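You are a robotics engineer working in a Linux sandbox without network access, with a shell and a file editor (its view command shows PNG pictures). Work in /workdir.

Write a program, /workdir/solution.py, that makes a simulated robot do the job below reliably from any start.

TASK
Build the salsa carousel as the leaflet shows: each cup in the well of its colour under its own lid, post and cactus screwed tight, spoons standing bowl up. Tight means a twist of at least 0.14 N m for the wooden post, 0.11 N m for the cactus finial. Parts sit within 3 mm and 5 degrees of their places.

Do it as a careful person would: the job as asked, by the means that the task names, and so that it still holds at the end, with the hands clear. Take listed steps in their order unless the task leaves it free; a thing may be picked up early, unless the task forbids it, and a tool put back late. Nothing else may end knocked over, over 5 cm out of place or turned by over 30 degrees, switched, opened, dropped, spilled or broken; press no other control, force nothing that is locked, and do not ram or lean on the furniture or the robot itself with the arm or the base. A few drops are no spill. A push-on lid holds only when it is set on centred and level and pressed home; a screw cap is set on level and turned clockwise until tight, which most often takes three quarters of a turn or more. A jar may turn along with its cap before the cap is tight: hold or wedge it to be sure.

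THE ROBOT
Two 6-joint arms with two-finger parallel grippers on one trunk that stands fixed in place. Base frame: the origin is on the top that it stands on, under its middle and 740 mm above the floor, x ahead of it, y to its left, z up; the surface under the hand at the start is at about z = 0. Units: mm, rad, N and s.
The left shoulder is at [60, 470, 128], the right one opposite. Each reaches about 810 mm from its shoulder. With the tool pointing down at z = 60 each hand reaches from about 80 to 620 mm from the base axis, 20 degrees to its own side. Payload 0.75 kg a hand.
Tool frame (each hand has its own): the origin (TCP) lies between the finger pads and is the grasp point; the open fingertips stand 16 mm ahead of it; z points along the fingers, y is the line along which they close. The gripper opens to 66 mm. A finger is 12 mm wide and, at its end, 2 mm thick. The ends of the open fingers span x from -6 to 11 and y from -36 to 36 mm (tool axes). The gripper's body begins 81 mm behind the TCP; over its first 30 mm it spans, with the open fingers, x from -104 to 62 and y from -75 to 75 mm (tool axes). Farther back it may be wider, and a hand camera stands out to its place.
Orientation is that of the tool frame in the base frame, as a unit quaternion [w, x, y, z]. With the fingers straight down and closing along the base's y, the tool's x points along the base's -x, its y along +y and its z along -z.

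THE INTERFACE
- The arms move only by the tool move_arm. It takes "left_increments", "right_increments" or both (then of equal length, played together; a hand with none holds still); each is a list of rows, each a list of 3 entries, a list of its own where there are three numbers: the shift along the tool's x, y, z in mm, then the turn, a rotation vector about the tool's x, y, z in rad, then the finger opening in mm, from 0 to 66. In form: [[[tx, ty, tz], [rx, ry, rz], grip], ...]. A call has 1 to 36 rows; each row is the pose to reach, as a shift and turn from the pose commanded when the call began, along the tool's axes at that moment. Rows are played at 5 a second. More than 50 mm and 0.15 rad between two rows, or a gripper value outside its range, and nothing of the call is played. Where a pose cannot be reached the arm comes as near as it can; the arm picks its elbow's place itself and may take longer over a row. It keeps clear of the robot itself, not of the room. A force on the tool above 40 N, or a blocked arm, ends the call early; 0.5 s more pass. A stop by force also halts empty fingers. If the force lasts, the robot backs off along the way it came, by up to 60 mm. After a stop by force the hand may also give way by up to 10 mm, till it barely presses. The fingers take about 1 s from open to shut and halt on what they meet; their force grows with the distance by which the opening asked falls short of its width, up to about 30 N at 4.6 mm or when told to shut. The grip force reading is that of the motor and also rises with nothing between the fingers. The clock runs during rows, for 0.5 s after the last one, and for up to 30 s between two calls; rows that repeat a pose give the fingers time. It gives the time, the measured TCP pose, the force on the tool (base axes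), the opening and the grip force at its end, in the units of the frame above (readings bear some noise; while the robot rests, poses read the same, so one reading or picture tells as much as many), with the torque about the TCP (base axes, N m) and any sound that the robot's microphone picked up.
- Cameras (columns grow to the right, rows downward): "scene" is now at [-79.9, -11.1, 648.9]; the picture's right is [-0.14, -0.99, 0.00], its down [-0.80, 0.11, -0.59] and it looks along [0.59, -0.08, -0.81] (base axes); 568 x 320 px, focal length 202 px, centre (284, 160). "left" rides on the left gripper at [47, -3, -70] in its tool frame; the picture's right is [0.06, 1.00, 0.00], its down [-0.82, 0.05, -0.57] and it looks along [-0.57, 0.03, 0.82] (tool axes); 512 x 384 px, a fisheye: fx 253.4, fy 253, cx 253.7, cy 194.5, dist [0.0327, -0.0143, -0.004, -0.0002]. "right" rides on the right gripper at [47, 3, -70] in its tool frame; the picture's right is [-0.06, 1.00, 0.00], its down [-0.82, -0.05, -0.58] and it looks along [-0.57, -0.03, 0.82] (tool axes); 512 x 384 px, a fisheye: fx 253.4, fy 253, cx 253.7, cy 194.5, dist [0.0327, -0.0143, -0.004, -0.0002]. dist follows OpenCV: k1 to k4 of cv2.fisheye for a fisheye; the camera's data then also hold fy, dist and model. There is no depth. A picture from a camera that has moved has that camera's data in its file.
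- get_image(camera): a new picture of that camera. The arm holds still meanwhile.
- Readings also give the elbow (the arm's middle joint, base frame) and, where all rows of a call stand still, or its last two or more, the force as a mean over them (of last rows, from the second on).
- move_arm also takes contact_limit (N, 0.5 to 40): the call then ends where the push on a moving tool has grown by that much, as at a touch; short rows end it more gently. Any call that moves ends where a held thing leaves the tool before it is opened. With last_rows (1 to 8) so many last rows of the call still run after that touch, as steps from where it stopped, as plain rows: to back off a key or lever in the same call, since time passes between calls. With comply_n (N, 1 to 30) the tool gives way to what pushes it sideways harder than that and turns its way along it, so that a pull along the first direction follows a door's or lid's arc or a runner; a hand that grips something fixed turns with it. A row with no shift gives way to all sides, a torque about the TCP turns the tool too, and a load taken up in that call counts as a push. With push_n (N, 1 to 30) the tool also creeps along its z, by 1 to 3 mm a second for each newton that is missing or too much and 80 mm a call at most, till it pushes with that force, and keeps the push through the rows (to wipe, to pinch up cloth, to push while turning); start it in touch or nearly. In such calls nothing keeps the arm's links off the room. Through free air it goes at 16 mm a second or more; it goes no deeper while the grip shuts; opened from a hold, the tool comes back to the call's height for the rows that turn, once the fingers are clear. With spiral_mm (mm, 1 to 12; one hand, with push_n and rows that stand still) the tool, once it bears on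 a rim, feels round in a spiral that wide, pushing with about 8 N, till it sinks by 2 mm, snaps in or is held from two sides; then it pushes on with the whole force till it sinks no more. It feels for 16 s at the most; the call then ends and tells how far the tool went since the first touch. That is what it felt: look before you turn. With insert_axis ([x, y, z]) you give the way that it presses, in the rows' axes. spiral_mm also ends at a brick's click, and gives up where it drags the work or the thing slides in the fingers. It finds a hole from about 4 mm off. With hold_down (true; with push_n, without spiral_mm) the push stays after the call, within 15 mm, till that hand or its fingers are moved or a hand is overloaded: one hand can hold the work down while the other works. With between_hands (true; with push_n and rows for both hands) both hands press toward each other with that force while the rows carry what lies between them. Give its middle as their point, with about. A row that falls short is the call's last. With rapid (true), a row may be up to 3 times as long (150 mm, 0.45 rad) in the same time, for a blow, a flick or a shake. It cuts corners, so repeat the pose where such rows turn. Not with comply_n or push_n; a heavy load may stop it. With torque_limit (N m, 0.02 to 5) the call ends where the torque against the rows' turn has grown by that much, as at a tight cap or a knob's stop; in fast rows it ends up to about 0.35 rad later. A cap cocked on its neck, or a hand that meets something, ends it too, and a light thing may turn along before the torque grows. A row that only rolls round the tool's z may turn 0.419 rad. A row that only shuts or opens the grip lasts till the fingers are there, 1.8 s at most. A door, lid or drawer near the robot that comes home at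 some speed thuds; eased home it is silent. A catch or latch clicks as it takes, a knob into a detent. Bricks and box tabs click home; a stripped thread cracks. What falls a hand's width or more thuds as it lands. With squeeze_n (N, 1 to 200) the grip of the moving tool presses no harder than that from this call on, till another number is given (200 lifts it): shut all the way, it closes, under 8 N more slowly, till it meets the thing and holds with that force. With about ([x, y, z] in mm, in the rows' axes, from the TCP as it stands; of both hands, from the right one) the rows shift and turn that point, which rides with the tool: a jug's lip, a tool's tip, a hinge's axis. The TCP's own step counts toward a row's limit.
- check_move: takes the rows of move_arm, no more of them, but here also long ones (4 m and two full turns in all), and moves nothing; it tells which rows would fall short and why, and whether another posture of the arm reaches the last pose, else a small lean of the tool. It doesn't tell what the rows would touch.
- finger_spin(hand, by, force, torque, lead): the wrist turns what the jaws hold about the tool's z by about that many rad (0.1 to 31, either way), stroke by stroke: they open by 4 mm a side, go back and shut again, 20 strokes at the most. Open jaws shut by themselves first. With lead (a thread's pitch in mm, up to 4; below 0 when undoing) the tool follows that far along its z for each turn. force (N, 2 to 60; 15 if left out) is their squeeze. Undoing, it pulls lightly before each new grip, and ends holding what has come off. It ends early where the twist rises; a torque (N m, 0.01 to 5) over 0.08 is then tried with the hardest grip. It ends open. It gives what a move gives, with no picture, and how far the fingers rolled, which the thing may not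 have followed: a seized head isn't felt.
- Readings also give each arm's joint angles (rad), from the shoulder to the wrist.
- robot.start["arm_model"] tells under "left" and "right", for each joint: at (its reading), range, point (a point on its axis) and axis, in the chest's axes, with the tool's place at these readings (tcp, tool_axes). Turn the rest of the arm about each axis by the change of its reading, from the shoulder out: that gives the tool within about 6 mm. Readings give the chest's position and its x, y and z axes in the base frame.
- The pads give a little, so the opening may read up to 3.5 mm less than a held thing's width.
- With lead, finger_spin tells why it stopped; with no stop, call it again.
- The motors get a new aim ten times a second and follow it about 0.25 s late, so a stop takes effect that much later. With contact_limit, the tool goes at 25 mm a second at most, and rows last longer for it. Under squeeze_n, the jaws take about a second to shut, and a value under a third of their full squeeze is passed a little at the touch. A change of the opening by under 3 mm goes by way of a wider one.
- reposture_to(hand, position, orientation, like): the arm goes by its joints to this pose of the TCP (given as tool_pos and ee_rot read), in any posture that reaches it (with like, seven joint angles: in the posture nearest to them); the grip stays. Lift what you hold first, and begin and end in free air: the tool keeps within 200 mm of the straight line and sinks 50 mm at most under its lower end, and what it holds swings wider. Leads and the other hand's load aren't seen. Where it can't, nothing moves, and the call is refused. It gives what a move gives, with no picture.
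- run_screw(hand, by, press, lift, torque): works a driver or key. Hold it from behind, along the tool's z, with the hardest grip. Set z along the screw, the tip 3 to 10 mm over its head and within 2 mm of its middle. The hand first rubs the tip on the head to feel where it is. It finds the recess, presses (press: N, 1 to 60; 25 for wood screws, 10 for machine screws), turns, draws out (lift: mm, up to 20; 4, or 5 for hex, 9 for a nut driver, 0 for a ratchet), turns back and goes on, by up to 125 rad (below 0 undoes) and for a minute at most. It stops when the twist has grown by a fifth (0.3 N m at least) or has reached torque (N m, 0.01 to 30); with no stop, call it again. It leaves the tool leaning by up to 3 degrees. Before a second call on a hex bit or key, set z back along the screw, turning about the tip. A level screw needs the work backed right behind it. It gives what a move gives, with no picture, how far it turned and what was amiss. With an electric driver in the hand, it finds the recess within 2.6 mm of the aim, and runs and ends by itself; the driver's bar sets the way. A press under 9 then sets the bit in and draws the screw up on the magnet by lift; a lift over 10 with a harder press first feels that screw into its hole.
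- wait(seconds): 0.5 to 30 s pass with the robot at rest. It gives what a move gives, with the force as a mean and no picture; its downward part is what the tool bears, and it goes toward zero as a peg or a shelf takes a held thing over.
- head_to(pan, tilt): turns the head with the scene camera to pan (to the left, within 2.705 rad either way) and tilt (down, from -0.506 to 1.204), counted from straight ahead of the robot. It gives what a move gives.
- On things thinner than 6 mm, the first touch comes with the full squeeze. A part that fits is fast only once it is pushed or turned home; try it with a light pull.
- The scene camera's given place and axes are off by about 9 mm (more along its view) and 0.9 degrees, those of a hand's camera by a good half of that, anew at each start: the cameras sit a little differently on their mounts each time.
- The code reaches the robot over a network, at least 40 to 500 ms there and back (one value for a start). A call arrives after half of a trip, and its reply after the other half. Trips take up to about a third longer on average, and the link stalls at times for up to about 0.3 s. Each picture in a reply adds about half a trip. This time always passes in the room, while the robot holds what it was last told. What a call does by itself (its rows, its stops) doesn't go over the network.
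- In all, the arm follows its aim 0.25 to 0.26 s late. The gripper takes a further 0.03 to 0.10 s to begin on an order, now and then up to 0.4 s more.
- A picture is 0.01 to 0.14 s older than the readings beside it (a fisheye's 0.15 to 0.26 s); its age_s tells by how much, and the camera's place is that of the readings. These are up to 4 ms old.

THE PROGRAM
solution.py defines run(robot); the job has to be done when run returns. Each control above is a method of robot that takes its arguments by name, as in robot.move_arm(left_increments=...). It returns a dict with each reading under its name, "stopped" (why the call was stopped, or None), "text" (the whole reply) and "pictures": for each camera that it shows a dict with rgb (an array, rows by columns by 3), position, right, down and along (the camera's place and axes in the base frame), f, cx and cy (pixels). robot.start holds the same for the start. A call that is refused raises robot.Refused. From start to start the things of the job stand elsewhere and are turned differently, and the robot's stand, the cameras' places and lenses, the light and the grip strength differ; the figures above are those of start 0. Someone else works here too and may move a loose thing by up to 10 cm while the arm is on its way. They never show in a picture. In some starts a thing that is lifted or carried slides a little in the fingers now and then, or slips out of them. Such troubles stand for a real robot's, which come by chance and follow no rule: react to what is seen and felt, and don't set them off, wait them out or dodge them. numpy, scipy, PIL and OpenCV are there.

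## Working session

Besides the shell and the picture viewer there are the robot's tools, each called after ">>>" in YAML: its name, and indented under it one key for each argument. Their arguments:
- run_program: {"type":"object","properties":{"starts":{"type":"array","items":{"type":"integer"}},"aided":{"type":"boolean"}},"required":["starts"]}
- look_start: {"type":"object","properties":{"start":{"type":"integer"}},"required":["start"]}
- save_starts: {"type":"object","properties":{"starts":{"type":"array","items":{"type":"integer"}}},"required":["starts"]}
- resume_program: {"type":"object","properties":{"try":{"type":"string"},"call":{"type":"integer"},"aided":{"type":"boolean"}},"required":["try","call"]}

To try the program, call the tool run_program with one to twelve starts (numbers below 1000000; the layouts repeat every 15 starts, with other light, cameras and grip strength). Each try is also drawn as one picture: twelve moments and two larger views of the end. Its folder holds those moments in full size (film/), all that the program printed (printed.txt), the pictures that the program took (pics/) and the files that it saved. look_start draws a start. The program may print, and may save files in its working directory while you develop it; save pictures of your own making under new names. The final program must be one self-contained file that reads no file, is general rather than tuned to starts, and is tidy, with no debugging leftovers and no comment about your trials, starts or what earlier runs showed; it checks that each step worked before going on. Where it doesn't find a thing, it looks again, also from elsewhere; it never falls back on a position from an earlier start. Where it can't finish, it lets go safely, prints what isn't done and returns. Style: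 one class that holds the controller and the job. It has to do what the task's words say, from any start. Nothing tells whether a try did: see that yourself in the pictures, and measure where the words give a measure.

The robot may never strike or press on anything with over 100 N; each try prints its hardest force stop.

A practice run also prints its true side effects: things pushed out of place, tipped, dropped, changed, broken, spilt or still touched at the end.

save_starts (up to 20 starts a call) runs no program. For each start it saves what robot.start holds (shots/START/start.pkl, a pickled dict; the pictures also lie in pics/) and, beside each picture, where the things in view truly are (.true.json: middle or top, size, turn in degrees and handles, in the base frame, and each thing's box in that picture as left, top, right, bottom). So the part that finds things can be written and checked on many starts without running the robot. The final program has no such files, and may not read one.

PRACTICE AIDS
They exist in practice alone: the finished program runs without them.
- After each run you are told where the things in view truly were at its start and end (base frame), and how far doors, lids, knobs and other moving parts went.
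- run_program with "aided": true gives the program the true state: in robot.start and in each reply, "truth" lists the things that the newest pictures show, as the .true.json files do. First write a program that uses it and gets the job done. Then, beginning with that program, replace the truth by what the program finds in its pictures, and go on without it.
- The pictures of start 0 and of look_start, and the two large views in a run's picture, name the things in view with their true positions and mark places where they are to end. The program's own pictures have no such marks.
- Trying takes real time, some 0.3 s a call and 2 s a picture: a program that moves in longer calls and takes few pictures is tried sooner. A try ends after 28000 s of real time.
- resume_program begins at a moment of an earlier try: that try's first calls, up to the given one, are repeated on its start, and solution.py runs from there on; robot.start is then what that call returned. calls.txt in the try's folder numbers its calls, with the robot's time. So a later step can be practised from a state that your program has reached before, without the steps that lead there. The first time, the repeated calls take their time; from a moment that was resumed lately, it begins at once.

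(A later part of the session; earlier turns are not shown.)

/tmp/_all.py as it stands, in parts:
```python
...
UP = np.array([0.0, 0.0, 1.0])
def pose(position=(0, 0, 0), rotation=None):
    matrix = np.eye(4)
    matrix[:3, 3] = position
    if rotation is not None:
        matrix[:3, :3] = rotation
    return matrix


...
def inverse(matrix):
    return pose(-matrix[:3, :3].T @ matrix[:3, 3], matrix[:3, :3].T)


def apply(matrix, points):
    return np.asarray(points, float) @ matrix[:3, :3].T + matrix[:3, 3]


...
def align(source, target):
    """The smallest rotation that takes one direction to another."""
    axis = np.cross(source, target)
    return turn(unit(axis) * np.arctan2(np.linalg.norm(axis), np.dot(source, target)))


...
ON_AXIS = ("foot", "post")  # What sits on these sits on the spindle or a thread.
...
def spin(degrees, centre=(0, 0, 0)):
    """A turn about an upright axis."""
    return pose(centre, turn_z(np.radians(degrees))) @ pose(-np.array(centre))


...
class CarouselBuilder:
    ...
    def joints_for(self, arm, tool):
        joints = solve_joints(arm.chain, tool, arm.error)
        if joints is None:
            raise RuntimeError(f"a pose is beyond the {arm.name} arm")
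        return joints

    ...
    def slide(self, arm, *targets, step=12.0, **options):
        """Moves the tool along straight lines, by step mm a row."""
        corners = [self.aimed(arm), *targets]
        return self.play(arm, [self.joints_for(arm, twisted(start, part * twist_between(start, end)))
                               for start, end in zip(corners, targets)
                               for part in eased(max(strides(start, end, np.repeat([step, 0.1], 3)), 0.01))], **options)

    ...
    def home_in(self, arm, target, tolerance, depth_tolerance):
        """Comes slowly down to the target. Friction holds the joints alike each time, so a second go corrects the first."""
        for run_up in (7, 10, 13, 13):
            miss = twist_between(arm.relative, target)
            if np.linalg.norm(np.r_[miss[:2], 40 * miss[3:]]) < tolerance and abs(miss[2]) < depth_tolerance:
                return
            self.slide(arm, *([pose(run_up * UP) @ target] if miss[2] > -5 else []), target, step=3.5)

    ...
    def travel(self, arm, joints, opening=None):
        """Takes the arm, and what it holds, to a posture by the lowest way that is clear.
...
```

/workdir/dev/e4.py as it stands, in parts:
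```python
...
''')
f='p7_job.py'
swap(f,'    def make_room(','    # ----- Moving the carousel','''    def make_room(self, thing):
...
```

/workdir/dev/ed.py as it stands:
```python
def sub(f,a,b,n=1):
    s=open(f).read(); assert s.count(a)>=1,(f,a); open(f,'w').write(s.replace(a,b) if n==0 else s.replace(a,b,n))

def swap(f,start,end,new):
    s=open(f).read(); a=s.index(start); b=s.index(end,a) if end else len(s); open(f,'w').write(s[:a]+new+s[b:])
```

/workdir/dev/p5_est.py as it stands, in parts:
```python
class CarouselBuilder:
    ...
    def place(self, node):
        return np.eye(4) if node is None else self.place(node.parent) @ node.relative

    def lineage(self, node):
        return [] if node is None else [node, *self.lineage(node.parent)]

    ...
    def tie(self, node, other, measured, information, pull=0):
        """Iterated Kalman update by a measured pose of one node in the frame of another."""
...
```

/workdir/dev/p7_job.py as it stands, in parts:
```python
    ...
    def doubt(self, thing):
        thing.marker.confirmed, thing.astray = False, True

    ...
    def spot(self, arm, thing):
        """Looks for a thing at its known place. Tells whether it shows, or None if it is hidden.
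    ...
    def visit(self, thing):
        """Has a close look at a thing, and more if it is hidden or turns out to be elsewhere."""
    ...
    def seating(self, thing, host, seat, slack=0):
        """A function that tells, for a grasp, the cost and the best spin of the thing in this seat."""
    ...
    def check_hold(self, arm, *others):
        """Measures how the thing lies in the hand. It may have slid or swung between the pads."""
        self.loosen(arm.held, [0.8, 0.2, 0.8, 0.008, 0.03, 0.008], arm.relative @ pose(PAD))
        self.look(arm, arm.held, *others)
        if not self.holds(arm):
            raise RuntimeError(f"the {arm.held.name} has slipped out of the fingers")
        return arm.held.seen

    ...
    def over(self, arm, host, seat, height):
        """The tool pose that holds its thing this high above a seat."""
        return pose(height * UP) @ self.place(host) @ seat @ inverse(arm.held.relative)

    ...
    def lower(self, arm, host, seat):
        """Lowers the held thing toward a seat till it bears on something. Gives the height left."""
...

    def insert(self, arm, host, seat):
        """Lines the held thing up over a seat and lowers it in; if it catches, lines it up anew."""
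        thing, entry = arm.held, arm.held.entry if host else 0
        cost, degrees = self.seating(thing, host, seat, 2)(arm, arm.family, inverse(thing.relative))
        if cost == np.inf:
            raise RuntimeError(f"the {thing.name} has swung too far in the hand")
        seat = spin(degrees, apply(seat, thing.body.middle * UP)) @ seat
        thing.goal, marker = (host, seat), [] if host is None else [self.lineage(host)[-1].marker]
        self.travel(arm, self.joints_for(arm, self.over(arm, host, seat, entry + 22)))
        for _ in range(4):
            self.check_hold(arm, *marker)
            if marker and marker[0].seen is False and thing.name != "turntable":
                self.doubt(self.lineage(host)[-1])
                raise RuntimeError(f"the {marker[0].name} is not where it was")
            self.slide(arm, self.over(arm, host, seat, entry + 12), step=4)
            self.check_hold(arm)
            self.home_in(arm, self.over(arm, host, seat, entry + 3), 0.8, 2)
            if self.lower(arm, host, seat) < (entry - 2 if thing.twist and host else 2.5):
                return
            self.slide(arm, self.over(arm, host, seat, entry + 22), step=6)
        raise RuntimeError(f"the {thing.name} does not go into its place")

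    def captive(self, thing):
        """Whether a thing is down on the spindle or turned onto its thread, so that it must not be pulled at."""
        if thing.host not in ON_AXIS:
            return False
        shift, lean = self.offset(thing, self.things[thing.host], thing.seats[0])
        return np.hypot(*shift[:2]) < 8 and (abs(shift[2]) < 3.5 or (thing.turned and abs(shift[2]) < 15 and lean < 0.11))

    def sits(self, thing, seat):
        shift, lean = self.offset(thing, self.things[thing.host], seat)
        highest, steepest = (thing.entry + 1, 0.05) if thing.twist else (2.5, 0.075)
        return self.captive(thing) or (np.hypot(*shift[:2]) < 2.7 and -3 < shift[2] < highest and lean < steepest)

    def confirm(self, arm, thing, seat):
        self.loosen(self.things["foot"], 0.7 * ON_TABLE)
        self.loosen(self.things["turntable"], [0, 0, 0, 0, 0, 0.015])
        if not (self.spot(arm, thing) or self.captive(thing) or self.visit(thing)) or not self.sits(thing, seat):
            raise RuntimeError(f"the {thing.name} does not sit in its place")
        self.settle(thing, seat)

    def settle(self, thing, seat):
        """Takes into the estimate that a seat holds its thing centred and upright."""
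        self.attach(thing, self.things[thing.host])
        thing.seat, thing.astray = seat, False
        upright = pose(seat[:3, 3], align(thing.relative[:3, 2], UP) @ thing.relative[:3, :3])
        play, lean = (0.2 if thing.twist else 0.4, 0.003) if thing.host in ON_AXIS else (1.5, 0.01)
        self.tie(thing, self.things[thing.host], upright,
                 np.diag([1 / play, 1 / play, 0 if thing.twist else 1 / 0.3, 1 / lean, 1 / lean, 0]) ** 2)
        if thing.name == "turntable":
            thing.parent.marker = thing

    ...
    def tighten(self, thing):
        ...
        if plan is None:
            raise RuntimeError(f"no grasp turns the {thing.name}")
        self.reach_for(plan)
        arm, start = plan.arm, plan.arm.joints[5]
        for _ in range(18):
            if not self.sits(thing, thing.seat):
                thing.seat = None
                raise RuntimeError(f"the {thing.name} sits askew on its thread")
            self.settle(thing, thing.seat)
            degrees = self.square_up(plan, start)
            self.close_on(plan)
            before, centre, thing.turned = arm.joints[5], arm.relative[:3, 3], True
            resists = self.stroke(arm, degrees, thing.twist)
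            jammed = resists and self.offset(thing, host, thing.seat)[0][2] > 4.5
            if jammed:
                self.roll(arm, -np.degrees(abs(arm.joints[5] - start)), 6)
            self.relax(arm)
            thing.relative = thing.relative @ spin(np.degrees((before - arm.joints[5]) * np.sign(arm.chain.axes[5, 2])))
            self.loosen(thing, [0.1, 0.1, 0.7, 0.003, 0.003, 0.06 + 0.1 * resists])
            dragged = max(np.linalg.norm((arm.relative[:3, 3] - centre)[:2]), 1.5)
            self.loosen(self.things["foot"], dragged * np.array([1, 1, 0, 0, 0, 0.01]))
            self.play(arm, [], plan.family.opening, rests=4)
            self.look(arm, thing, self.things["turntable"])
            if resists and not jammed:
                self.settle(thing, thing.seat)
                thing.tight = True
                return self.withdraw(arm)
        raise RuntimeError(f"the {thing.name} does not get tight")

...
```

```bash
cd /workdir/runs; for d in 01[0-5]_*; do echo $d $(grep -E "LOWERED cactus|SETTLE cactus|SITS cactus False" $d/dev.txt | sed -E 's/cactus//; s/ +/ /g; s/LOWERED/L/; s/SETTLE/S/; s/SITS/X/' | tr '\n' ';' | cut -c1-700); done; for d in 01[0-5]_*; do echo $d $(grep -E "LOWERED post|SETTLE post|SITS post False" $d/dev.txt | sed -E 's/post//; s/ +/ /g; s/LOWERED/L/; s/SETTLE/S/; s/SITS/X/' | tr '\n' ';' | cut -c1-400); done; grep -n "def cactus_body" -A22 ../dev/p1_shapes.py; grep -n "^POSTS" -B1 -A4 ../dev/p1_shapes.py
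```

```text
010_start1
010_start17
010_start19
010_start20
011_start19 [575] L [ 1.1 -0.7 6.7] 1.5;
012_start19 [548] L [ 0.8 -1.7 2.3] 0.6;[552] S [-0.4 -0.9 3.4] 0.2;[565] S [-0.4 0.1 5.3] 0.1;[573] S [-0.4 0.1 4.9] 0.3;[582] S [-0.3 0. 4.3] 0.3;[590] S [-0.3 0. 3.9] 0.4;[598] S [-0.3 0. 3.3] 0.4;[606] S [-0.3 0.1 2.8] 0.4;[614] S [-0.3 0. 2.2] 0.3;[622] S [-0.3 0.1 1.9] 0.4;[633] S [-0.3 0.1 1.2] 0.3;[641] S [-0.2 0.1 0.7] 0.3;[651] S [-0.2 0.2 0.1] 0.2;[668] S [-0.2 0.1 -0.8] 0.0;[681] S [-0.1 0.1 -0.5] 0.0;
013_start0
013_start13
013_start4
013_start5
014_start30 [417] L [-0.6 -1.6 8. ] 1.1;[421] S [-0. 0.1 5.5] 4.0;[434] S [0.2 1.9 7. ] 7.8;[444] S [0.1 1.3 6.6] 6.2;[449] X False [0.2 1. 6.6] 4.8;
014_start34 [445] L [ 0.1 -0.8 4.5] 0.9;[449] S [-0.7 -0.1 4.4] 0.2;[467] S [-0.4 0.1 5.3] 0.1;[475] S [-0.4 0. 5. ] 0.2;[483] S [-0.4 -0. 4.5] 0.2;[493] S [-0.4 -0.1 4. ] 0.2;[502] S [-0.4 -0.1 3.4] 0.2;[510] S [-0.4 -0.1 3. ] 0.2;[518] S [-0.3 -0.1 2.4] 0.2;[526] S [-0.3 -0. 2. ] 0.2;[537] S [-0.3 -0. 1.5] 0.2;[547] S [-0.3 -0. 1.1] 0.2;[555] S [-0.3 -0. 0.4] 0.2;[564] S [-0.3 -0. 0. ] 0.2;[572] S [-0.3 -0. -0.5] 0.2;[595] S [-0.2 -0. -0.5] 0.2;
014_start35 [498] L [-0.1 -0.8 5.4] 0.8;[502] S [-0.5 -0.3 6. ] 0.1;[516] S [-0.5 -0.2 5.3] 0.2;[527] S [-0.4 -0.2 5. ] 0.1;[535] S [-0.4 -0.2 4.5] 0.2;[545] S [-0.3 -0.2 3.9] 0.2;[553] S [-0.3 -0.1 3.4] 0.2;[563] S [-0.3 -0.2 3. ] 0.2;[571] S [-0.3 -0.1 2.5] 0.2;[581] S [-0.3 -0.1 2. ] 0.2;[591] S [-0.2 -0.1 1.5] 0.1;[601] S [-0.2 -0.1 1. ] 0.1;[609] S [-0.2 -0.1 0.4] 0.1;[620] S [-0.2 -0.1 -0. ] 0.1;[637] S [-0.1 -0.1 0.1] 0.2;
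014_start43
015_start36
015_start37 [429] L [1.1 0.2 9. ] 0.5;[436] L [-0.8 0.2 6.7] 0.3;[440] X False [-0.7 0. 8.4] 0.2;[440] X False [-0.7 0. 8.4] 0.2;[440] X False [-0.7 0. 8.4] 0.2;[440] X False [-0.7 0. 8.4] 0.2;[458] L [-0.2 0.4 7.1] 0.4;[466] L [ 0.4 -0.1 7.1] 1.3;[473] L [0.2 0.2 7. ] 0.7;[477] S [-0.1 -0. 6.5] 0.4;[483] S [ 0.1 -0. 5.6] 0.1;[491] S [-0. -0.1 5.5] 0.0;[501] S [-0.1 -0.1 4.9] 0.0;[509] S [-0.1 -0.1 4.4] 0.0;[520] S [-0.1 -0.1 3.8] 0.0;[528] S [-0.1 -0.1 3.4] 0.1;[538] S [-0.1 -0.1 2.9] 0.0;[547] S [-0.1 -0.1 2.4] 0.0;[557] S [-0.1 -0.1 1.9] 0.0;[569] S [-0.1 -0.1 1.4] 0.0;[577] S [-0.1 -0. 0.9] 0.0;[587] S [-0.1 -0. 0.3] 0.0;[596] S [-0.1 -0. -0. ] 0.0;[614] S [-0.1 -0. -0. ] 0.0;
015_start45
015_start58
010_start1
010_start17
010_start19 [433] L [ 0.9 -0.6 5.8] 0.7;
010_start20
011_start19
012_start19 [454] S [0.5 0.1 6.1] 0.1;[463] S [0.5 0.1 5.4] 0.2;[473] S [0.6 0. 4.7] 0.2;[483] S [0.7 0. 4.1] 0.2;[494] S [0.7 0.1 3.6] 0.3;[504] S [0.7 0.1 2.9] 0.3;[514] S [0.7 0.1 2.2] 0.2;[527] S [0.7 0.1 1.7] 0.3;
013_start0
013_start13
013_start4
013_start5
014_start30 [302] L [-0.1 -0.5 5.7] 0.4;[306] S [-0.4 0. 6.6] 0.1;[322] S [-0.3 -0.1 5.8] 0.5;[332] S [-0.2 -0. 5.4] 0.6;[342] S [-0.1 0. 4.8] 0.6;[352] S [-0.1 0.1 4.2] 0.7;[362] S [-0.1 0.1 3.6] 0.7;[373] S [-0.1 0.1 3. ] 0.7;[383] S [-0.1 0.1 2.5] 0.8;[398] S [-0.1 0.1 1.9] 0.8;
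014_start34 [330] L [-0.1 -0.9 5.4] 0.4;[334] S [-0.6 0.2 6.2] 0.4;[349] S [-0.2 0.1 5.7] 0.3;[359] S [0. 0. 5.2] 0.4;[369] S [ 0.1 -0. 4.6] 0.4;[379] S [ 0.2 -0. 4.1] 0.4;[389] S [ 0.2 -0. 3.4] 0.4;[399] S [ 0.3 -0. 2.9] 0.4;[409] S [ 0.3 -0. 2.2] 0.3;[423] S [0.3 0. 1.7] 0.4;
014_start35 [349] L [-0.3 -0.9 1.3] 0.4;[372] L [0.1 0. 7.1] 0.8;[376] S [-0.9 0.4 7.4] 1.3;[390] S [-0. 0.3 5.9] 0.2;[400] S [0.1 0.3 5.2] 0.1;[410] S [0.3 0.3 4.6] 0.1;[421] S [0.3 0.3 4. ] 0.1;[431] S [0.3 0.3 3.5] 0.2;[442] S [0.3 0.3 3. ] 0.3;[452] S [0.3 0.3 2.4] 0.3;[461] S [0.3 0.3 1.8] 0.3;[477] S [0.1 0.2 0.7] 0.1;
014_start43 [361] L [ 1. -5.8 13.3] 1.6;[370] L [ 0.5 -0.7 4.2] 0.4;[374] S [0.3 0.1 5.2] 0.1;
015_start36 [337] L [-0.3 0.4 7.2] 0.6;[341] S [-0.4 0.5 10.3] 0.7;[347] S [-0.1 0.2 7.1] 0.1;[354] X False [-4. 2. 7.1] 0.3;[356] X False [-4. 2. 7.1] 0.3;[356] X False [-4. 2. 7.1] 0.3;[356] X False [-4. 2. 7.1] 0.3;
015_start37 [313] L [ 3.2 -4.4 13.8] 1.6;[320] L [-1. 0.3 7.6] 0.5;[324] S [-1.2 0.7 10.4] 0.9;[331] S [-0.4 -0. 7.3] 0.2;[338] S [-0.1 0.1 6.1] 0.1;[348] S [0.1 0.1 5.4] 0.1;[358] S [0.2 0.2 4.6] 0.0;[368] S [0.3 0.2 4.1] 0.1;[378] S [0.3 0.2 3.6] 0.1;[388] S [0.3 0.2 3. ] 0.1;[398] S [0.2 0.2 2.4] 0.2;[412] S [0.2 0.1 1.6] 0.1;
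015_start45 [297] L [-0.1 0.7 7.8] 0.3;[301] S [-0.5 1. 10.3] 0.6;[309] S [-0.2 0. 7.2] 0.1;[316] S [0. 0.2 5.9] 0.1;[326] S [0.2 0.2 5.3] 0.2;[338] S [0.2 0.2 4.7] 0.3;[348] X False [3. 1.4 4.5] 1.7;[350] X False [3. 1.4 4.5] 1.7;[350] X False [3. 1.4 4.5] 1.7;[350] X False [3. 1.4 4.5] 1.7;[435] S [1.2 4.6 3.2] 0.2;[445] X False [-3.8 -0.5 4. ] 2.6;[447] X False [-3.8 -0.5 4. ] 2.6;[447] X False [-3.8 -0.5
015_start58 [325] L [ 1.7 -6.6 14.1] 1.8;[332] L [1. 0.8 7.2] 0.6;[336] S [0.2 1.1 9.6] 1.0;[342] S [0. 0.3 7.6] 0.2;[349] X False [ 2.3 -2.6 6.7] 1.3;[351] X False [ 2.3 -2.6 6.7] 1.3;[351] X False [ 2.3 -2.6 6.7] 1.3;[351] X False [ 2.3 -2.6 6.7] 1.3;
77:def cactus_body(high_side):
78-    """The arm on one side is a little higher than the other; a side of zero gives the mean of both."""
79-    def stem(radius, low, high, x):
80-        return lathe([(0, low, "green"), (radius, low), (radius, high - 2), (radius - 0.6, high - 0.6),
81-                      (radius - 2, high), (0, high)], (x, 0, 0))
82-
83-    pieces = [lathe([(3, 6, "hole"), (3, 0, "brass"), (11, 0, "bronze"), (11, 11, "brass"), (7.9, 11)]),
84-              stem(7.9, 11, 61.2, 0)]
85-    for side in (-1, 1):
86-        elbow, tip = 29.5 + 3 * side * high_side, 52.6 + 2.6 * side * high_side
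87-        pieces += [rod(5, 0, 14.8, "green", elbow * UP, turn([0, side * np.pi / 2, 0])),
88-                   rod(5, -1.5, 9.6, "green", (13.3 * side, 0, elbow), turn([0, side * np.pi / 4, 0])),
89-                   stem(5, elbow + 4.2, tip, 19 * side)]
90-    return make_body(*pieces)
91-
92-
93-def leaflet_body():
94-    lean = turn([0, 0.5, 0])
95-    pictures = [(150, 215, 33, "iron"), (50, 208, 33, "shade"), (-50, 223, 34, "print"), (-150, 212, 34, "mixed"),
96-                (150, 128, 30, "mixed"), (50, 128, 30, "mixed"), (-55, 125, 27, "mixed"), (-150, 122, 24, "mixed"),
97-                (150, 36, 24, "mixed"), (22, 42, 35, "print"), (-126, 45, 34, "print")]
98-    return make_body(slab((8, 420, 310), "paper", lean @ [4, 0, 155], lean),
99-                     *[rod(radius, -0.5, 0, colour, lean @ [0, y, z], lean @ SIDEWAYS)
109-           for face in ("brass", "olive")]
110:POSTS = [make_body(lathe([(4, 8, "hole"), (4, 0, "brass"), (11.5, 0, ferrule), (11.5, 9, "bronze"), (11.5, 12, shaft),
111-                          (11.5, 74.5), (2.9, 74.5)]), lathe([(2.9, 74.5, "steel"), (2.9, 83), (0, 83)]))
112-         for ferrule, shaft in (("bronze", "wood"), ("bronze", "beech"), ("mixed", "beech"))]
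113-SPOON = make_body(lathe([(0, 0, "teal"), (4, 0), (5.4, 2), (5.4, 66), (4, 70), (2, 70)]), rod(2, 70, 84, "mixed"),
114-                  *[rod(11.5, -4, 4, "mixed", (0, 0, z), turn([-np.pi / 2, 0, 0])) for z in (95, 105)])
```

```bash
cd /workdir/runs; f(){ awk -F'[][]' -v a=$2 -v b=$3 '$2>=a && $2<=b' $1/dev.txt | sed -E 's/(yellow|red|blue|green) (lid|cup):[0-9.\/!]+ //g; s/ yaws.*//; s/ Tz.*//' | cut -c1-170; echo; }; f 015_start58 317 332; f 015_start37 306 320; f 014_start43 354 370; f 015_start37 425 436; sed -n 75,80p ../dev/p3_kin.py
```

```text
[317] look left ['post'] True post:0.90/1.0/0.3 FAIL: 
[318]   play l 31 at [149.9 132.1 171.2] miss [ 1.   2.2  2.5 -0.1 -1.3  0. ] w 22.6 F [-0.4 -1.2  3.6]
[319] look left ['post', 'turntable'] True turntable:0.84/0.5/0.1 post:0.81/0.9/0.5 collar:0.90/0.1/0.1 FAIL:  turntable err [1.1 2.3 0.4] tilt 0/0.1
[320]   play l 6 at [148.8 130.7 157.2] miss [-0.3  1.2 -0.7 -0.3 -0.3 -0.1] w 22.6 F [-0.1 -2.2  2.8]
[321] look left ['post'] True turntable:0.80/0.3/0.1 post:0.79/0.6/0.3 collar:0.77/0.0/0.2 FAIL: 
[322]   play l 5 at [149.6 128.2 149.1] miss [ 0.4 -1.   0.6 -0.2  0.1  0.3] w 22.6 F [ 0.9 -1.6  3.4]
[323]   play l 10 at [149.  130.  149.1] miss [-0.2  0.8  0.7  0.5  0.3 -0. ] w 22.6 F [0.4 0.3 3.6]
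[324]   play l 12 at [149.7 129.  148.5] miss [ 0.5 -0.2  0.  -0.1 -0.3  0. ] w 22.6 F [ 0.  -2.5  8.3]
[325]   play l 6 at [150.5 124.7 147.7] miss [ 1.3 -4.5  9.2 -1.8 -0.3 -0.1] w 22.6 F [-0.7 -4.1 17.1]
[325] LOWERED post [ 1.7 -6.6 14.1] 1.8
[326]   play l 8 at [149.6 129.2 167.2] miss [ 0.4  0.  -0.2 -0.2  0.1 -0.2] w 22.6 F [ 0.1 -0.8 -5.9]
[327] look left ['post', 'turntable'] True turntable:0.83/0.3/0.1 post:0.76/4.0/3.0 collar:0.88/0.1/0.0 FAIL:  turntable err [1.1 2.3 0.4] tilt 0/0.1
[328]   play l 5 at [149.3 129.1 156.5] miss [ 0.1 -0.1 -0.5  0.1  0.   0.4] w 22.6 F [  2.8 -10.2   0.7]
[329] look left ['post'] True turntable:0.78/0.2/0.2 post:0.78/0.7/0.1 collar:0.87/0.1/0.2 FAIL: 
[330]   play l 5 at [149.2 129.7 147.5] miss [-0.1  0.7 -0.2  0.3  0.1 -0.2] w 22.6 F [ 1.5 -2.9  5.6]
[331]   play l 6 at [149.9 131.3 141.3] miss [ 0.6  2.2  3.7  0.1 -0.  -0.1] w 22.6 F [-0.5  2.6 14.7]
[332]   play l 4 at [150.1 130.6 140. ] miss [ 0.8  1.5  9.3 -0.6 -0.2  0.2] w 22.6 F [-1.4  9.3 21.4]
[332] LOWERED post [1.  0.8 7.2] 0.6

[306]   play l 29 at [297.1  62.1 171.8] miss [ 2.  -0.2  2.9  0.2 -0.9  0.7] w 23.0 F [  8.3 -15.3   2.2]
[307] look left ['post', 'turntable'] True turntable:0.72/0.8/0.3 post:0.76/1.4/0.7 collar:0.75/0.3/0.0 FAIL:  turntable err [-2.   4.9  0.3] tilt 0/0.2
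[308]   play l 6 at [294.6  61.8 158.7] miss [-1.2  0.2  1.1 -0.  -0.2 -0.1] w 23.0 F [-0.2 -2.5  3.1]
[309] look left ['post'] True turntable:0.66/0.6/0.3 post:0.81/1.4/0.1 collar:0.67/0.3/0.0 FAIL: 
[310]   play l 5 at [295.2  61.5 148.2] miss [-0.8  0.3  0.4 -0.  -0.1 -0.1] w 23.0 F [0.4 0.3 2.7]
[311]   play l 10 at [296.9  61.3 147.5] miss [ 1.   0.2 -0.3 -0.1  0.2  0.1] w 23.0 F [ 0.4 -1.7  6.4]
[312]   play l 12 at [296.2  61.1 147.9] miss [ 0.2 -0.   0.   0.3 -0.   0.1] w 23.0 F [ 1.3 -1.2  3.6]
[313]   play l 6 at [298.4  58.5 146.7] miss [ 2.4 -2.7  8.9 -1.4 -0.7 -0.1] w 23.0 F [ 5.4 -8.9 15.9]
[313] LOWERED post [ 3.2 -4.4 13.8] 1.6
[314]   play l 8 at [296.5  61.4 168.9] miss [ 0.5  0.2  2.  -0.4 -0.1 -0.1] w 23.0 F [-1.1  1.1 -6.1]
[315] look left ['post', 'turntable'] True turntable:0.71/0.5/0.3 post:0.82/3.6/2.0 collar:0.59/0.3/0.1 FAIL:  turntable err [-2.1  4.9  0.3] tilt 0/0.2
[316]   play l 6 at [296.   61.4 151.7] miss [-0.2  0.5 -4.   0.5  0.3  0.1] w 23.0 F [ 5.7 -9.9 -0.8]
[317] look left ['post'] True turntable:0.71/0.5/0.2 post:0.82/1.0/0.1 collar:0.67/0.2/0.0 FAIL: 
[318]   play l 4 at [296.4  59.9 147.5] miss [-0.1 -0.8  1.4 -0.2 -0.1  0. ] w 23.0 F [  7.1 -12.9   1. ]
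[319]   play l 6 at [294.8  62.  140.1] miss [-1.6  1.3  2.6  0.1  0.  -0.2] w 23.0 F [-1.1  1.3  8.7]
[320]   play l 5 at [295.2  61.5 138.8] miss [-1.3  0.8  9.6 -0.4 -0.3 -0.2] w 23.0 F [-1.6  1.3 17.9]
[320] LOWERED post [-1.   0.3  7.6] 0.5

[354]   play l 30 at [142.9 126.6 174. ] miss [ 0.4 -0.6  5.1 -0.5 -1.2  0.1] w 22.8 F [ 0.3 -0.3  3. ]
[355] look left ['post', 'turntable'] True turntable:0.79/0.4/0.1 post:0.69/0.4/0.2 collar:0.87/0.1/0.1 FAIL:  turntable err [-5.5 -0.2  0.3] tilt 0/0.1
[356]   play l 6 at [143.9 128.  157.5] miss [ 1.1  0.8 -1.  -0.1 -0.  -0.1] w 22.8 F [-1.4 -0.5  2.5]
[357] look left ['post'] True turntable:0.76/0.2/0.1 post:0.61/0.6/0.2 collar:0.78/0.1/0.2 FAIL: 
[358]   play l 4 at [144.  128.4 150.3] miss [ 1.3  0.8  0.5  0.1 -0.1 -0. ] w 22.8 F [-0.2 -0.6  3.7]
[359]   play l 8 at [141.7 129.  150. ] miss [-1.   1.4  0.2 -0.2 -0.2 -0.1] w 22.8 F [-0.2 -0.8  4.4]
[360]   play l 8 at [142.9 126.  150.7] miss [ 0.3 -1.6  0.9 -0.  -0.   0.2] w 22.8 F [ 0.2 -0.4  3.5]
[361]   play l 6 at [143.2 123.6 148.2] miss [ 0.6 -4.   7.5 -1.5 -0.3  0.2] w 22.8 F [ 0.4 -4.6 17.9]
[361] LOWERED post [ 1.  -5.8 13.3] 1.6
[362]   play l 7 at [142.7 127.3 167.5] miss [ 0.1 -0.3 -1.4 -0.   0.1  0.1] w 22.8 F [ 0.8 -1.1 -6.6]
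[363] look left ['post', 'turntable'] True turntable:0.74/0.5/0.3 post:0.62/3.4/3.9 collar:0.83/0.3/0.0 FAIL:  turntable err [-5.5 -0.2  0.3] tilt 0/0.1
[364]   play l 4 at [143.3 128.9 159.3] miss [ 0.9  0.4 -0.   0.5 -0.2 -0.3] w 22.8 F [  2.4 -10.2   1.4]
[365] look left ['post'] True turntable:0.76/0.4/0.1 post:0.65/0.7/0.7 collar:0.79/0.0/0.2 FAIL: 
[366]   play l 5 at [141.3 128.9 151.1] miss [-1.  -0.2  0.4 -0.5  0.2  0.2] w 22.8 F [ 1.9 -9.7  1. ]
[367]   play l 8 at [142.3 130.2 150.5] miss [ 0.1  1.1 -0.2 -0.2 -0.1  0. ] w 22.8 F [ 0.8 -1.2  4.2]
[368]   play l 8 at [142.7 128.3 150.7] miss [ 0.5 -0.8 -0.1  0.4  0.   0.1] w 22.8 F [ 0.9 -0.7  3.9]
[369]   play l 6 at [142.6 129.7 141.5] miss [ 0.3  0.7  0.8  0.5  0.  -0.1] w 22.8 F [ 0.9 -0.1  8.9]
[370]   play l 5 at [142.6 128.9 140. ] miss [ 0.3 -0.2  7.3 -0.4 -0.2 -0.1] w 22.8 F [-0.8  3.7 20.5]
[370] LOWERED post [ 0.5 -0.7  4.2] 0.4

[425] look left ['cactus', 'turntable'] True turntable:0.72/0.9/0.2 cactus:0.70/1.5/1.0 post:0.88/0.5/0.6 collar:0.67/0.2/0.1 FAIL:  turntable err [-2.5  5.1  0.2] tilt 0
[426]   play l 6 at [294.4  60.9 217.2] miss [-1.3 -0.5  1.7 -0.5 -0.2  0.2] w 14.6 F [  8.2 -16.3   5. ]
[427] look left ['cactus'] True turntable:0.75/0.8/0.2 cactus:0.74/1.0/1.1 post:1.00/0.7/0.8 collar:0.67/0.4/0.1 FAIL: 
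[428]   play l 6 at [296.   61.5 205.4] miss [ 0.2  0.5 -0.3 -0.1  0.  -0.5] w 14.6 F [-0.5  1.5  1.9]
[429]   play l 6 at [296.5  61.5 202.8] miss [ 0.8  0.5  7.4 -0.3 -0.3  0. ] w 14.6 F [  7.9 -13.1   9.3]
[429] LOWERED cactus [1.1 0.2 9. ] 0.5
[430]   play l 8 at [297.2  61.1 225.2] miss [ 1.4  0.1  0.4  0.2 -0.3  0.5] w 14.6 F [-6.5 13.3 -7. ]
[431] look left ['cactus', 'turntable'] True turntable:0.76/0.9/0.3 cactus:0.70/0.9/0.5 post:0.94/0.6/0.6 collar:0.68/0.2/0.1 FAIL:  turntable err [-2.6  5.1  0.2] tilt 0
[432]   play l 5 at [295.   60.3 213.9] miss [-0.9 -0.5 -0.5  0.1  0.4 -0.2] w 14.6 F [  8.4 -16.4   5.2]
[433] look left ['cactus'] True turntable:0.74/0.8/0.2 cactus:0.75/0.5/0.2 post:1.00/0.4/0.6 collar:0.68/0.1/0.1 FAIL: 
[434]   play l 5 at [296.5  61.4 204.9] miss [ 0.7  0.6 -0.1 -0.2 -0.2  0. ] w 14.6 F [  9.1 -16.7   4.4]
[435]   play l 10 at [295.8  60.8 205.1] miss [-0.   0.   0.1  0.2  0.1  0.1] w 14.6 F [  9.1 -16.2   4.2]
[436]   play l 6 at [294.9  61.4 199.8] miss [-0.9  0.5  4.6 -0.3 -0.1  0.1] w 14.6 F [  7.  -13.4   6.9]
[436] LOWERED cactus [-0.8  0.2  6.7] 0.3

    """How far friction holds each joint behind its command. At the shoulder that grows with the reach."""
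    reach = 305 * np.sin(joints[1] + 0.2) + 300 * np.sin(joints[1] + joints[2])
    return np.array([1.6, 2 + 0.023 * abs(reach), 7.3, 1.6, 2.5, 1.6]) / 1000


def refine_joints(chain, joints, tool, joint_sigma, turn_sigma):
```

```bash
cd /workdir/dev; cat > _e.py <<'EOF'
from ed import *
swap('p7_job.py','    def insert(self','    def captive(self','''    def insert(self, arm, host, seat):
        """Lines the held thing up over a seat and lowers it in; if it catches, lines it up anew or a little aside.

        On a stud, in and not in differ by little, so the heights at which it came to rest are also compared.
        """
        thing, entry = arm.held, arm.held.entry if host else 0
        cost, degrees = self.seating(thing, host, seat, 2)(arm, arm.family, inverse(thing.relative))
        if cost == np.inf:
            raise RuntimeError(f"the {thing.name} has swung too far in the hand")
        seat = spin(degrees, apply(seat, thing.body.middle * UP)) @ seat
        thing.goal, marker = (host, seat), [] if host is None else [self.lineage(host)[-1].marker]
        self.travel(arm, self.joints_for(arm, self.over(arm, host, seat, entry + 22)))
        heights = []
        for aside in (0, 0, 1.8, 0, -1.8, 0):
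            self.check_hold(arm, *marker)
            if marker and marker[0].seen is False and thing.name != "turntable":
                self.doubt(self.lineage(host)[-1])
                raise RuntimeError(f"the {marker[0].name} is not where it was")
            aim = pose(aside * np.cross(arm.relative[:3, 1], UP) @ self.place(host)[:3, :3]) @ seat
            self.slide(arm, self.over(arm, host, aim, entry + 12), step=4)
            self.check_hold(arm)
            self.home_in(arm, self.over(arm, host, aim, entry + 3), 0.8, 2)
            heights.append(self.lower(arm, host, aim))
            limit = np.clip(max(heights) - 1.5, entry - (3.5 if len(heights) < 6 else 1.3), entry - 0.5)
            if heights[-1] < (limit if thing.twist and host else 2.5):
                return
            self.slide(arm, self.over(arm, host, seat, entry + 22), step=6)
        raise RuntimeError(f"the {thing.name} does not go into its place")

''')
sub('p7_job.py','''        if not (self.spot(arm, thing) or self.captive(thing) or self.visit(thing)) or not self.sits(thing, seat):''','''        if not (self.spot(arm, thing) or self.captive(thing) or self.visit(thing)) or not self.sits(thing, seat):''')
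sub('p7_job.py','''        upright = pose(seat[:3, 3], align(thing.relative[:3, 2], UP) @ thing.relative[:3, :3])
        play, lean = (0.2 if thing.twist else 0.4, 0.003) if thing.host in ON_AXIS else (1.5, 0.01)
        self.tie(thing, self.things[thing.host], upright,
                 np.diag([1 / play, 1 / play, 0 if thing.twist else 1 / 0.3, 1 / lean, 1 / lean, 0]) ** 2)
''','''        upright = pose(seat[:3, 3], align(thing.relative[:3, 2], UP) @ thing.relative[:3, :3])
        play, lean = (0.2 if thing.twist else 0.4, 0.003) if thing.host in ON_AXIS else (1.5, 0.01)
        rise = np.inf if thing.twist and not thing.tight else 0.3
        self.tie(thing, self.things[thing.host], upright, np.diag(np.array([play, play, rise, lean, lean, np.inf]) ** -2))
''')
sub('p7_job.py','''                self.settle(thing, thing.seat)
                thing.tight = True
''','''                thing.tight = True
                self.settle(thing, thing.seat)
''')
EOF
python3 _e.py; grep -n "def tighten" -A36 p7_job.py; for d in ../runs/01[45]_*; do echo $d $(grep -E "SETTLE post|STROKE" $d/dev.txt | grep -A1 "True" | head -2| tr '\n' ' '); done
```

```text
502:    def tighten(self, thing):
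503-        """Screws a thing down, half a turn a stroke, till it resists with more than its twist."""
504-        centre, host = self.place(thing)[:3, 3], self.things[thing.host]
505-        plan = self.plan_sweep(thing, thing.screw_grips, [spin(-degrees, centre) for degrees in range(30, 181, 30)])
506-        if plan is None:
507-            raise RuntimeError(f"no grasp turns the {thing.name}")
508-        self.reach_for(plan)
509-        arm, start = plan.arm, plan.arm.joints[5]
510-        for _ in range(18):
511-            if not self.sits(thing, thing.seat):
512-                thing.seat = None
513-                raise RuntimeError(f"the {thing.name} sits askew on its thread")
514-            self.settle(thing, thing.seat)
515-            degrees = self.square_up(plan, start)
516-            self.close_on(plan)
517-            before, centre, thing.turned = arm.joints[5], arm.relative[:3, 3], True
518-            resists = self.stroke(arm, degrees, thing.twist)
519-            jammed = resists and self.offset(thing, host, thing.seat)[0][2] > 4.5
520-            if jammed:
521-                self.roll(arm, -np.degrees(abs(arm.joints[5] - start)), 6)
522-            self.relax(arm)
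523-            thing.relative = thing.relative @ spin(np.degrees((before - arm.joints[5]) * np.sign(arm.chain.axes[5, 2])))
524-            self.loosen(thing, [0.1, 0.1, 0.7, 0.003, 0.003, 0.06 + 0.1 * resists])
525-            dragged = max(np.linalg.norm((arm.relative[:3, 3] - centre)[:2]), 1.5)
526-            self.loosen(self.things["foot"], dragged * np.array([1, 1, 0, 0, 0, 0.01]))
527-            self.play(arm, [], plan.family.opening, rests=4)
528-            self.look(arm, thing, self.things["turntable"])
529-            if resists and not jammed:
530-                thing.tight = True
531-                self.settle(thing, thing.seat)
532-                return self.withdraw(arm)
533-        raise RuntimeError(f"the {thing.name} does not get tight")
534-
535-    def note_fall(self, arm):
536-        """A thing that fell right over its old or its new place is looked for there first."""
537-        thing, arm.held, self.unchecked = arm.held, None, True
538-        self.attach(thing, None)
../runs/014_start30 [395] STROKE 180 True [398] SETTLE post [-0.1 0.1 1.9] 0.8
../runs/014_start34 [420] STROKE 180 True [423] SETTLE post [0.3 0. 1.7] 0.4
../runs/014_start35 [474] STROKE 180 True [477] SETTLE post [0.1 0.2 0.7] 0.1
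../runs/014_start43
../runs/015_start36
../runs/015_start37 [409] STROKE 180 True [412] SETTLE post [0.2 0.1 1.6] 0.1
../runs/015_start45
../runs/015_start58
```

```bash
cd /workdir/dev; cat > _e.py <<'EOF'
from ed import *
sub('p7_job.py','''        rise = np.inf if thing.twist and not thing.tight else 0.3
''','''        rise = np.inf if thing.twist else 0.3
''')
EOF
python3 _e.py; (python3 replay.py 015_start37 414 480 > /tmp/o37.txt 2>&1 &) ; timeout 300 python3 mock.py 3 | cut -c1-500; cat /tmp/o37.txt | tail -5;  grep -E "LOWERED|SETBACK|SITS" /tmp/rp015_start37/dev.txt | head; python3 build.py s2
```

```text
3 OK 82 s cpu 520 s; riing:l0/0.8 tuble:l12/1.9 colar:l12/1.8 recup:r0/1.5 yecup:r0/1.8 grcup:r0/2.7 blcup:r12/1.7 relid:r0/0.9 bllid:l0/1.5 yelid:r0/1.9 grlid:r24/4.0 poost:l0/0.8 (post l0/2.4) catus:l0/1.1 (cact l0/1.7) fioon:r36/4.9 seoon:r36/4.9 thoon:r36/6.5 fooon:l36/4.7 []
Setback: a pose is beyond the left arm.
Setback: no grasp takes the cactus to its place.
Setback: no grasp takes the cactus to its place.
Setback: no grasp takes the cactus to its place.
KeyError('dev: enough setbacks')
[429] LOWERED cactus [1.1 0.2 9. ] 0.5
[436] LOWERED cactus [-0.8  0.2  6.7] 0.3
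[440] SITS cactus True [-0.7  0.   8.4] 0.2
[452] SETBACK RuntimeError('the cactus does not show where it was') reach_for < tighten < advance < logged
[452] SETBACK in recover a pose is beyond the left arm joints_for < slide < withdraw < recover < recover
[456] SETBACK RuntimeError('no grasp takes the cactus to its place') fit < advance < logged
[460] SETBACK RuntimeError('no grasp takes the cactus to its place') fit < advance < logged
[462] SETBACK RuntimeError('no grasp takes the cactus to its place') fit < advance < logged
2041 lines
```

>>> run_program:
  starts: [60,73,38,39]
  aided: true

```text
start 60: the program ran to its end; ended at 2002 s after 759 calls; force stops 0; side effects: none; picture: runs/016_start60/film.png
truly, at the start (base frame, mm): carousel foot middle [268.0, 40.0, 39.0], turned 97.0 degrees; glide ring middle [393.0, 264.0, 4.0], turned -158.0 degrees; brass collar middle [331.0, 478.0, 4.0], turned -169.0 degrees; wooden turntable middle [172.0, 283.0, 17.0], turned 99.0 degrees; red salsa cup middle [95.0, -81.0, 23.0], turned 25.0 degrees; red cup lid middle [517.0, -318.0, 14.0], turned -129.0 degrees; yellow salsa cup middle [422.0, 46.0, 23.0], turned 105.0 degrees; yellow cup lid middle [131.0, -278.0, 14.0], turned -2.0 degrees; blue salsa cup middle [39.0, -251.0, 23.0], turned 28.0 degrees; blue cup lid middle [202.0, -159.0, 14.0], turned 60.0 degrees; green salsa cup middle [308.0, -225.0, 23.0], turned -127.0 degrees; green cup lid middle [246.0, -326.0, 14.0], turned -134.0 degrees; salsa spoon middle [441.0, -53.0, 66.0], turned -104.0 degrees; salsa spoon middle [429.0, -101.0, 66.0], turned -104.0 degrees; salsa spoon middle [416.0, -150.0, 66.0], turned -104.0 degrees; salsa spoon middle [404.0, -198.0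, 66.0], turned -104.0 degrees
truly, at the end (base frame, mm): brass collar middle [267.0, 40.0, 60.0], turned -163.0 degrees; wooden turntable middle [266.0, 40.0, 39.0], turned 171.0 degrees; red salsa cup middle [227.0, 95.0, 55.0], turned 122.0 degrees; red cup lid middle [228.0, 95.0, 86.0], turned -3.0 degrees; yellow salsa cup middle [212.0, 2.0, 55.0], turned 88.0 degrees; yellow cup lid middle [211.0, 3.0, 86.0], turned -42.0 degrees; blue salsa cup middle [305.0, -14.0, 55.0], turned 63.0 degrees; blue cup lid middle [305.0, -13.0, 86.0], turned 141.0 degrees; green salsa cup middle [320.0, 79.0, 55.0], turned -77.0 degrees; green cup lid middle [320.0, 79.0, 86.0], turned -144.0 degrees; salsa spoon middle [181.0, 53.0, 90.0], turned -99.0 degrees; salsa spoon middle [280.0, 126.0, 90.0], turned -8.0 degrees; salsa spoon middle [253.0, -45.0, 90.0], turned -13.0 degrees; salsa spoon middle [352.0, 27.0, 90.0], turned -97.0 degrees; wooden post middle [267.0, 41.0, 107.0], turned 36.0 degrees; cactus finial middle [267.0, 41.0, 171.0], turned -100.0 degrees
Setback: the left arm was stopped: stopped in row 9 (left hand): the held thing left the tool; the commanded pose is now the measured one.
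Setback: a pose is beyond the left arm.
Setback: the green cup does not show where it was.
Setback: the fingers did not close on the cactus.
Setback: the cactus does not show where it was.
The carousel is built.

start 73: the program ran to its end; ended at 2651 s after 1044 calls; force stops 0; side effects: none; picture: runs/016_start73/film.png
truly, at the start (base frame, mm): carousel foot middle [147.0, 132.0, 39.0], turned 118.0 degrees; glide ring middle [560.0, 341.0, 4.0], turned -49.0 degrees; brass collar middle [397.0, 590.0, 4.0], turned 17.0 degrees; wooden turntable middle [270.0, 422.0, 17.0], turned -173.0 degrees; red salsa cup middle [310.0, 55.0, 23.0], turned -92.0 degrees; red cup lid middle [171.0, -309.0, 14.0], turned -88.0 degrees; yellow salsa cup middle [60.0, -318.0, 23.0], turned -146.0 degrees; yellow cup lid middle [355.0, -430.0, 14.0], turned 59.0 degrees; blue salsa cup middle [205.0, -467.0, 23.0], turned 169.0 degrees; blue cup lid middle [180.0, -42.0, 14.0], turned 60.0 degrees; green salsa cup middle [271.0, -292.0, 23.0], turned -83.0 degrees; green cup lid middle [493.0, -260.0, 14.0], turned 106.0 degrees; salsa spoon middle [384.0, -125.0, 66.0], turned -101.0 degrees; salsa spoon middle [375.0, -174.0, 66.0], turned -101.0 degrees; salsa spoon middle [365.0, -223.0, 66.0], turned -101.0 degrees; salsa spoon middle [356.0, -272.0, 66.0], turned -101.0 degrees
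truly, at the end (base frame, mm): wooden turntable middle [141.0, 135.0, 39.0], turned -121.0 degrees; red salsa cup middle [76.0, 120.0, 55.0], turned 12.0 degrees; red cup lid middle [77.0, 121.0, 86.0], turned -150.0 degrees; yellow salsa cup middle [156.0, 70.0, 55.0], turned -177.0 degrees; yellow cup lid middle [155.0, 70.0, 86.0], turned -169.0 degrees; blue salsa cup middle [205.0, 151.0, 55.0], turned -133.0 degrees; blue cup lid middle [205.0, 150.0, 86.0], turned 177.0 degrees; green salsa cup middle [125.0, 201.0, 55.0], turned 126.0 degrees; green cup lid middle [125.0, 201.0, 86.0], turned -61.0 degrees; salsa spoon middle [66.0, 180.0, 90.0], turned -121.0 degrees; salsa spoon middle [96.0, 61.0, 90.0], turned -32.0 degrees; salsa spoon middle [215.0, 91.0, 90.0], turned 57.0 degrees; salsa spoon middle [185.0, 210.0, 90.0], turned -29.0 degrees; wooden post middle [141.0, 135.0, 107.0], turned -79.0 degrees; cactus finial middle [141.0, 135.0, 171.0], turned 84.0 degrees; peg block middle [441.0, 443.0, 14.0], turned -90.0 degrees
Setback: the fourth spoon cannot be found.
Setback: the fourth spoon cannot be found.
Setback: the fourth spoon cannot be found.
Setback: the fourth spoon cannot be found.
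Setback: the fourth spoon cannot be found.
File "solution.py", line 2002, in logged
    if s.setbacks >= 5: raise KeyError('dev: enough setbacks')
                        ^^^^^^^^^^^^^^^^^^^^^^^^^^^^^^^^^^^^^^
KeyError: 'dev: enough setbacks'

start 38: the program ran to its end; ended at 1903 s after 715 calls; force stops 0; side effects: none; picture: runs/016_start38/film.png
truly, at the start (base frame, mm): carousel foot middle [281.0, -23.0, 39.0], turned -100.0 degrees; glide ring middle [438.0, 65.0, 4.0], turned 15.0 degrees; brass collar middle [243.0, 422.0, 4.0], turned -72.0 degrees; wooden turntable middle [220.0, 199.0, 17.0], turned 97.0 degrees; red salsa cup middle [195.0, -346.0, 23.0], turned -147.0 degrees; red cup lid middle [405.0, -545.0, 14.0], turned 12.0 degrees; yellow salsa cup middle [290.0, -403.0, 23.0], turned -151.0 degrees; yellow cup lid middle [258.0, -510.0, 14.0], turned -1.0 degrees; blue salsa cup middle [572.0, -312.0, 23.0], turned 22.0 degrees; blue cup lid middle [100.0, -34.0, 14.0], turned -66.0 degrees; green salsa cup middle [424.0, -99.0, 23.0], turned -91.0 degrees; green cup lid middle [150.0, -116.0, 14.0], turned 178.0 degrees; salsa spoon middle [409.0, -215.0, 66.0], turned -101.0 degrees; salsa spoon middle [399.0, -264.0, 66.0], turned -101.0 degrees; salsa spoon middle [390.0, -313.0, 66.0], turned -101.0 degrees; salsa spoon middle [380.0, -362.0, 66.0], turned -101.0 degrees
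truly, at the end (base frame, mm): brass collar middle [281.0, -25.0, 60.0], turned -58.0 degrees; wooden turntable middle [281.0, -25.0, 39.0], turned 130.0 degrees; red salsa cup middle [288.0, 43.0, 55.0], turned 28.0 degrees; red cup lid middle [288.0, 43.0, 86.0], turned 127.0 degrees; yellow salsa cup middle [214.0, -18.0, 55.0], turned 40.0 degrees; yellow cup lid middle [214.0, -17.0, 86.0], turned 128.0 degrees; blue salsa cup middle [275.0, -91.0, 55.0], turned -150.0 degrees; blue cup lid middle [275.0, -90.0, 86.0], turned -27.0 degrees; green salsa cup middle [349.0, -32.0, 55.0], turned -22.0 degrees; green cup lid middle [349.0, -32.0, 86.0], turned 172.0 degrees; salsa spoon middle [226.0, 42.0, 90.0], turned -140.0 degrees; salsa spoon middle [348.0, 30.0, 90.0], turned -51.0 degrees; salsa spoon middle [215.0, -80.0, 90.0], turned -50.0 degrees; salsa spoon middle [336.0, -92.0, 90.0], turned -139.0 degrees; wooden post middle [282.0, -24.0, 107.0], turned -158.0 degrees; cactus finial middle [282.0, -24.0, 171.0], turned 6.0 degrees
The carousel is built.

start 39: the program ran to its end; ended at 1765 s after 702 calls; force stops 0; side effects: none; picture: runs/016_start39/film.png
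truly, at the start (base frame, mm): carousel foot middle [297.0, -16.0, 39.0], turned 166.0 degrees; glide ring middle [562.0, 288.0, 4.0], turned 180.0 degrees; brass collar middle [311.0, 356.0, 4.0], turned 86.0 degrees; wooden turntable middle [119.0, 264.0, 17.0], turned -125.0 degrees; red salsa cup middle [320.0, -407.0, 23.0], turned 82.0 degrees; red cup lid middle [319.0, -281.0, 14.0], turned 98.0 degrees; yellow salsa cup middle [133.0, -146.0, 23.0], turned -28.0 degrees; yellow cup lid middle [321.0, -524.0, 14.0], turned -63.0 degrees; blue salsa cup middle [205.0, -558.0, 23.0], turned 133.0 degrees; blue cup lid middle [24.0, -184.0, 14.0], turned 91.0 degrees; green salsa cup middle [303.0, -184.0, 23.0], turned -70.0 degrees; green cup lid middle [531.0, -308.0, 14.0], turned -121.0 degrees; salsa spoon middle [405.0, -235.0, 66.0], turned -90.0 degrees; salsa spoon middle [405.0, -285.0, 66.0], turned -90.0 degrees; salsa spoon middle [405.0, -335.0, 66.0], turned -90.0 degrees; salsa spoon middle [405.0, -385.0, 66.0], turned -90.0 degrees
truly, at the end (base frame, mm): brass collar middle [297.0, -13.0, 60.0], turned -43.0 degrees; wooden turntable middle [298.0, -13.0, 39.0], turned 174.0 degrees; red salsa cup middle [256.0, 39.0, 55.0], turned -103.0 degrees; red cup lid middle [256.0, 38.0, 86.0], turned -72.0 degrees; yellow salsa cup middle [246.0, -55.0, 55.0], turned -110.0 degrees; yellow cup lid middle [246.0, -56.0, 86.0], turned -54.0 degrees; blue salsa cup middle [341.0, -65.0, 55.0], turned -38.0 degrees; blue cup lid middle [341.0, -64.0, 86.0], turned 56.0 degrees; green salsa cup middle [350.0, 30.0, 55.0], turned -119.0 degrees; green cup lid middle [350.0, 30.0, 86.0], turned 85.0 degrees; salsa spoon middle [384.0, -23.0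, 90.0], turned 84.0 degrees; salsa spoon middle [306.0, 72.0, 90.0], turned 174.0 degrees; salsa spoon middle [289.0, -98.0, 90.0], turned 174.0 degrees; salsa spoon middle [212.0, -4.0, 90.0], turned -96.0 degrees; wooden post middle [298.0, -14.0, 107.0], turned 175.0 degrees; cactus finial middle [298.0, -14.0, 171.0], turned -74.0 degrees
Setback: a pose is beyond the right arm.
The carousel is built.
```

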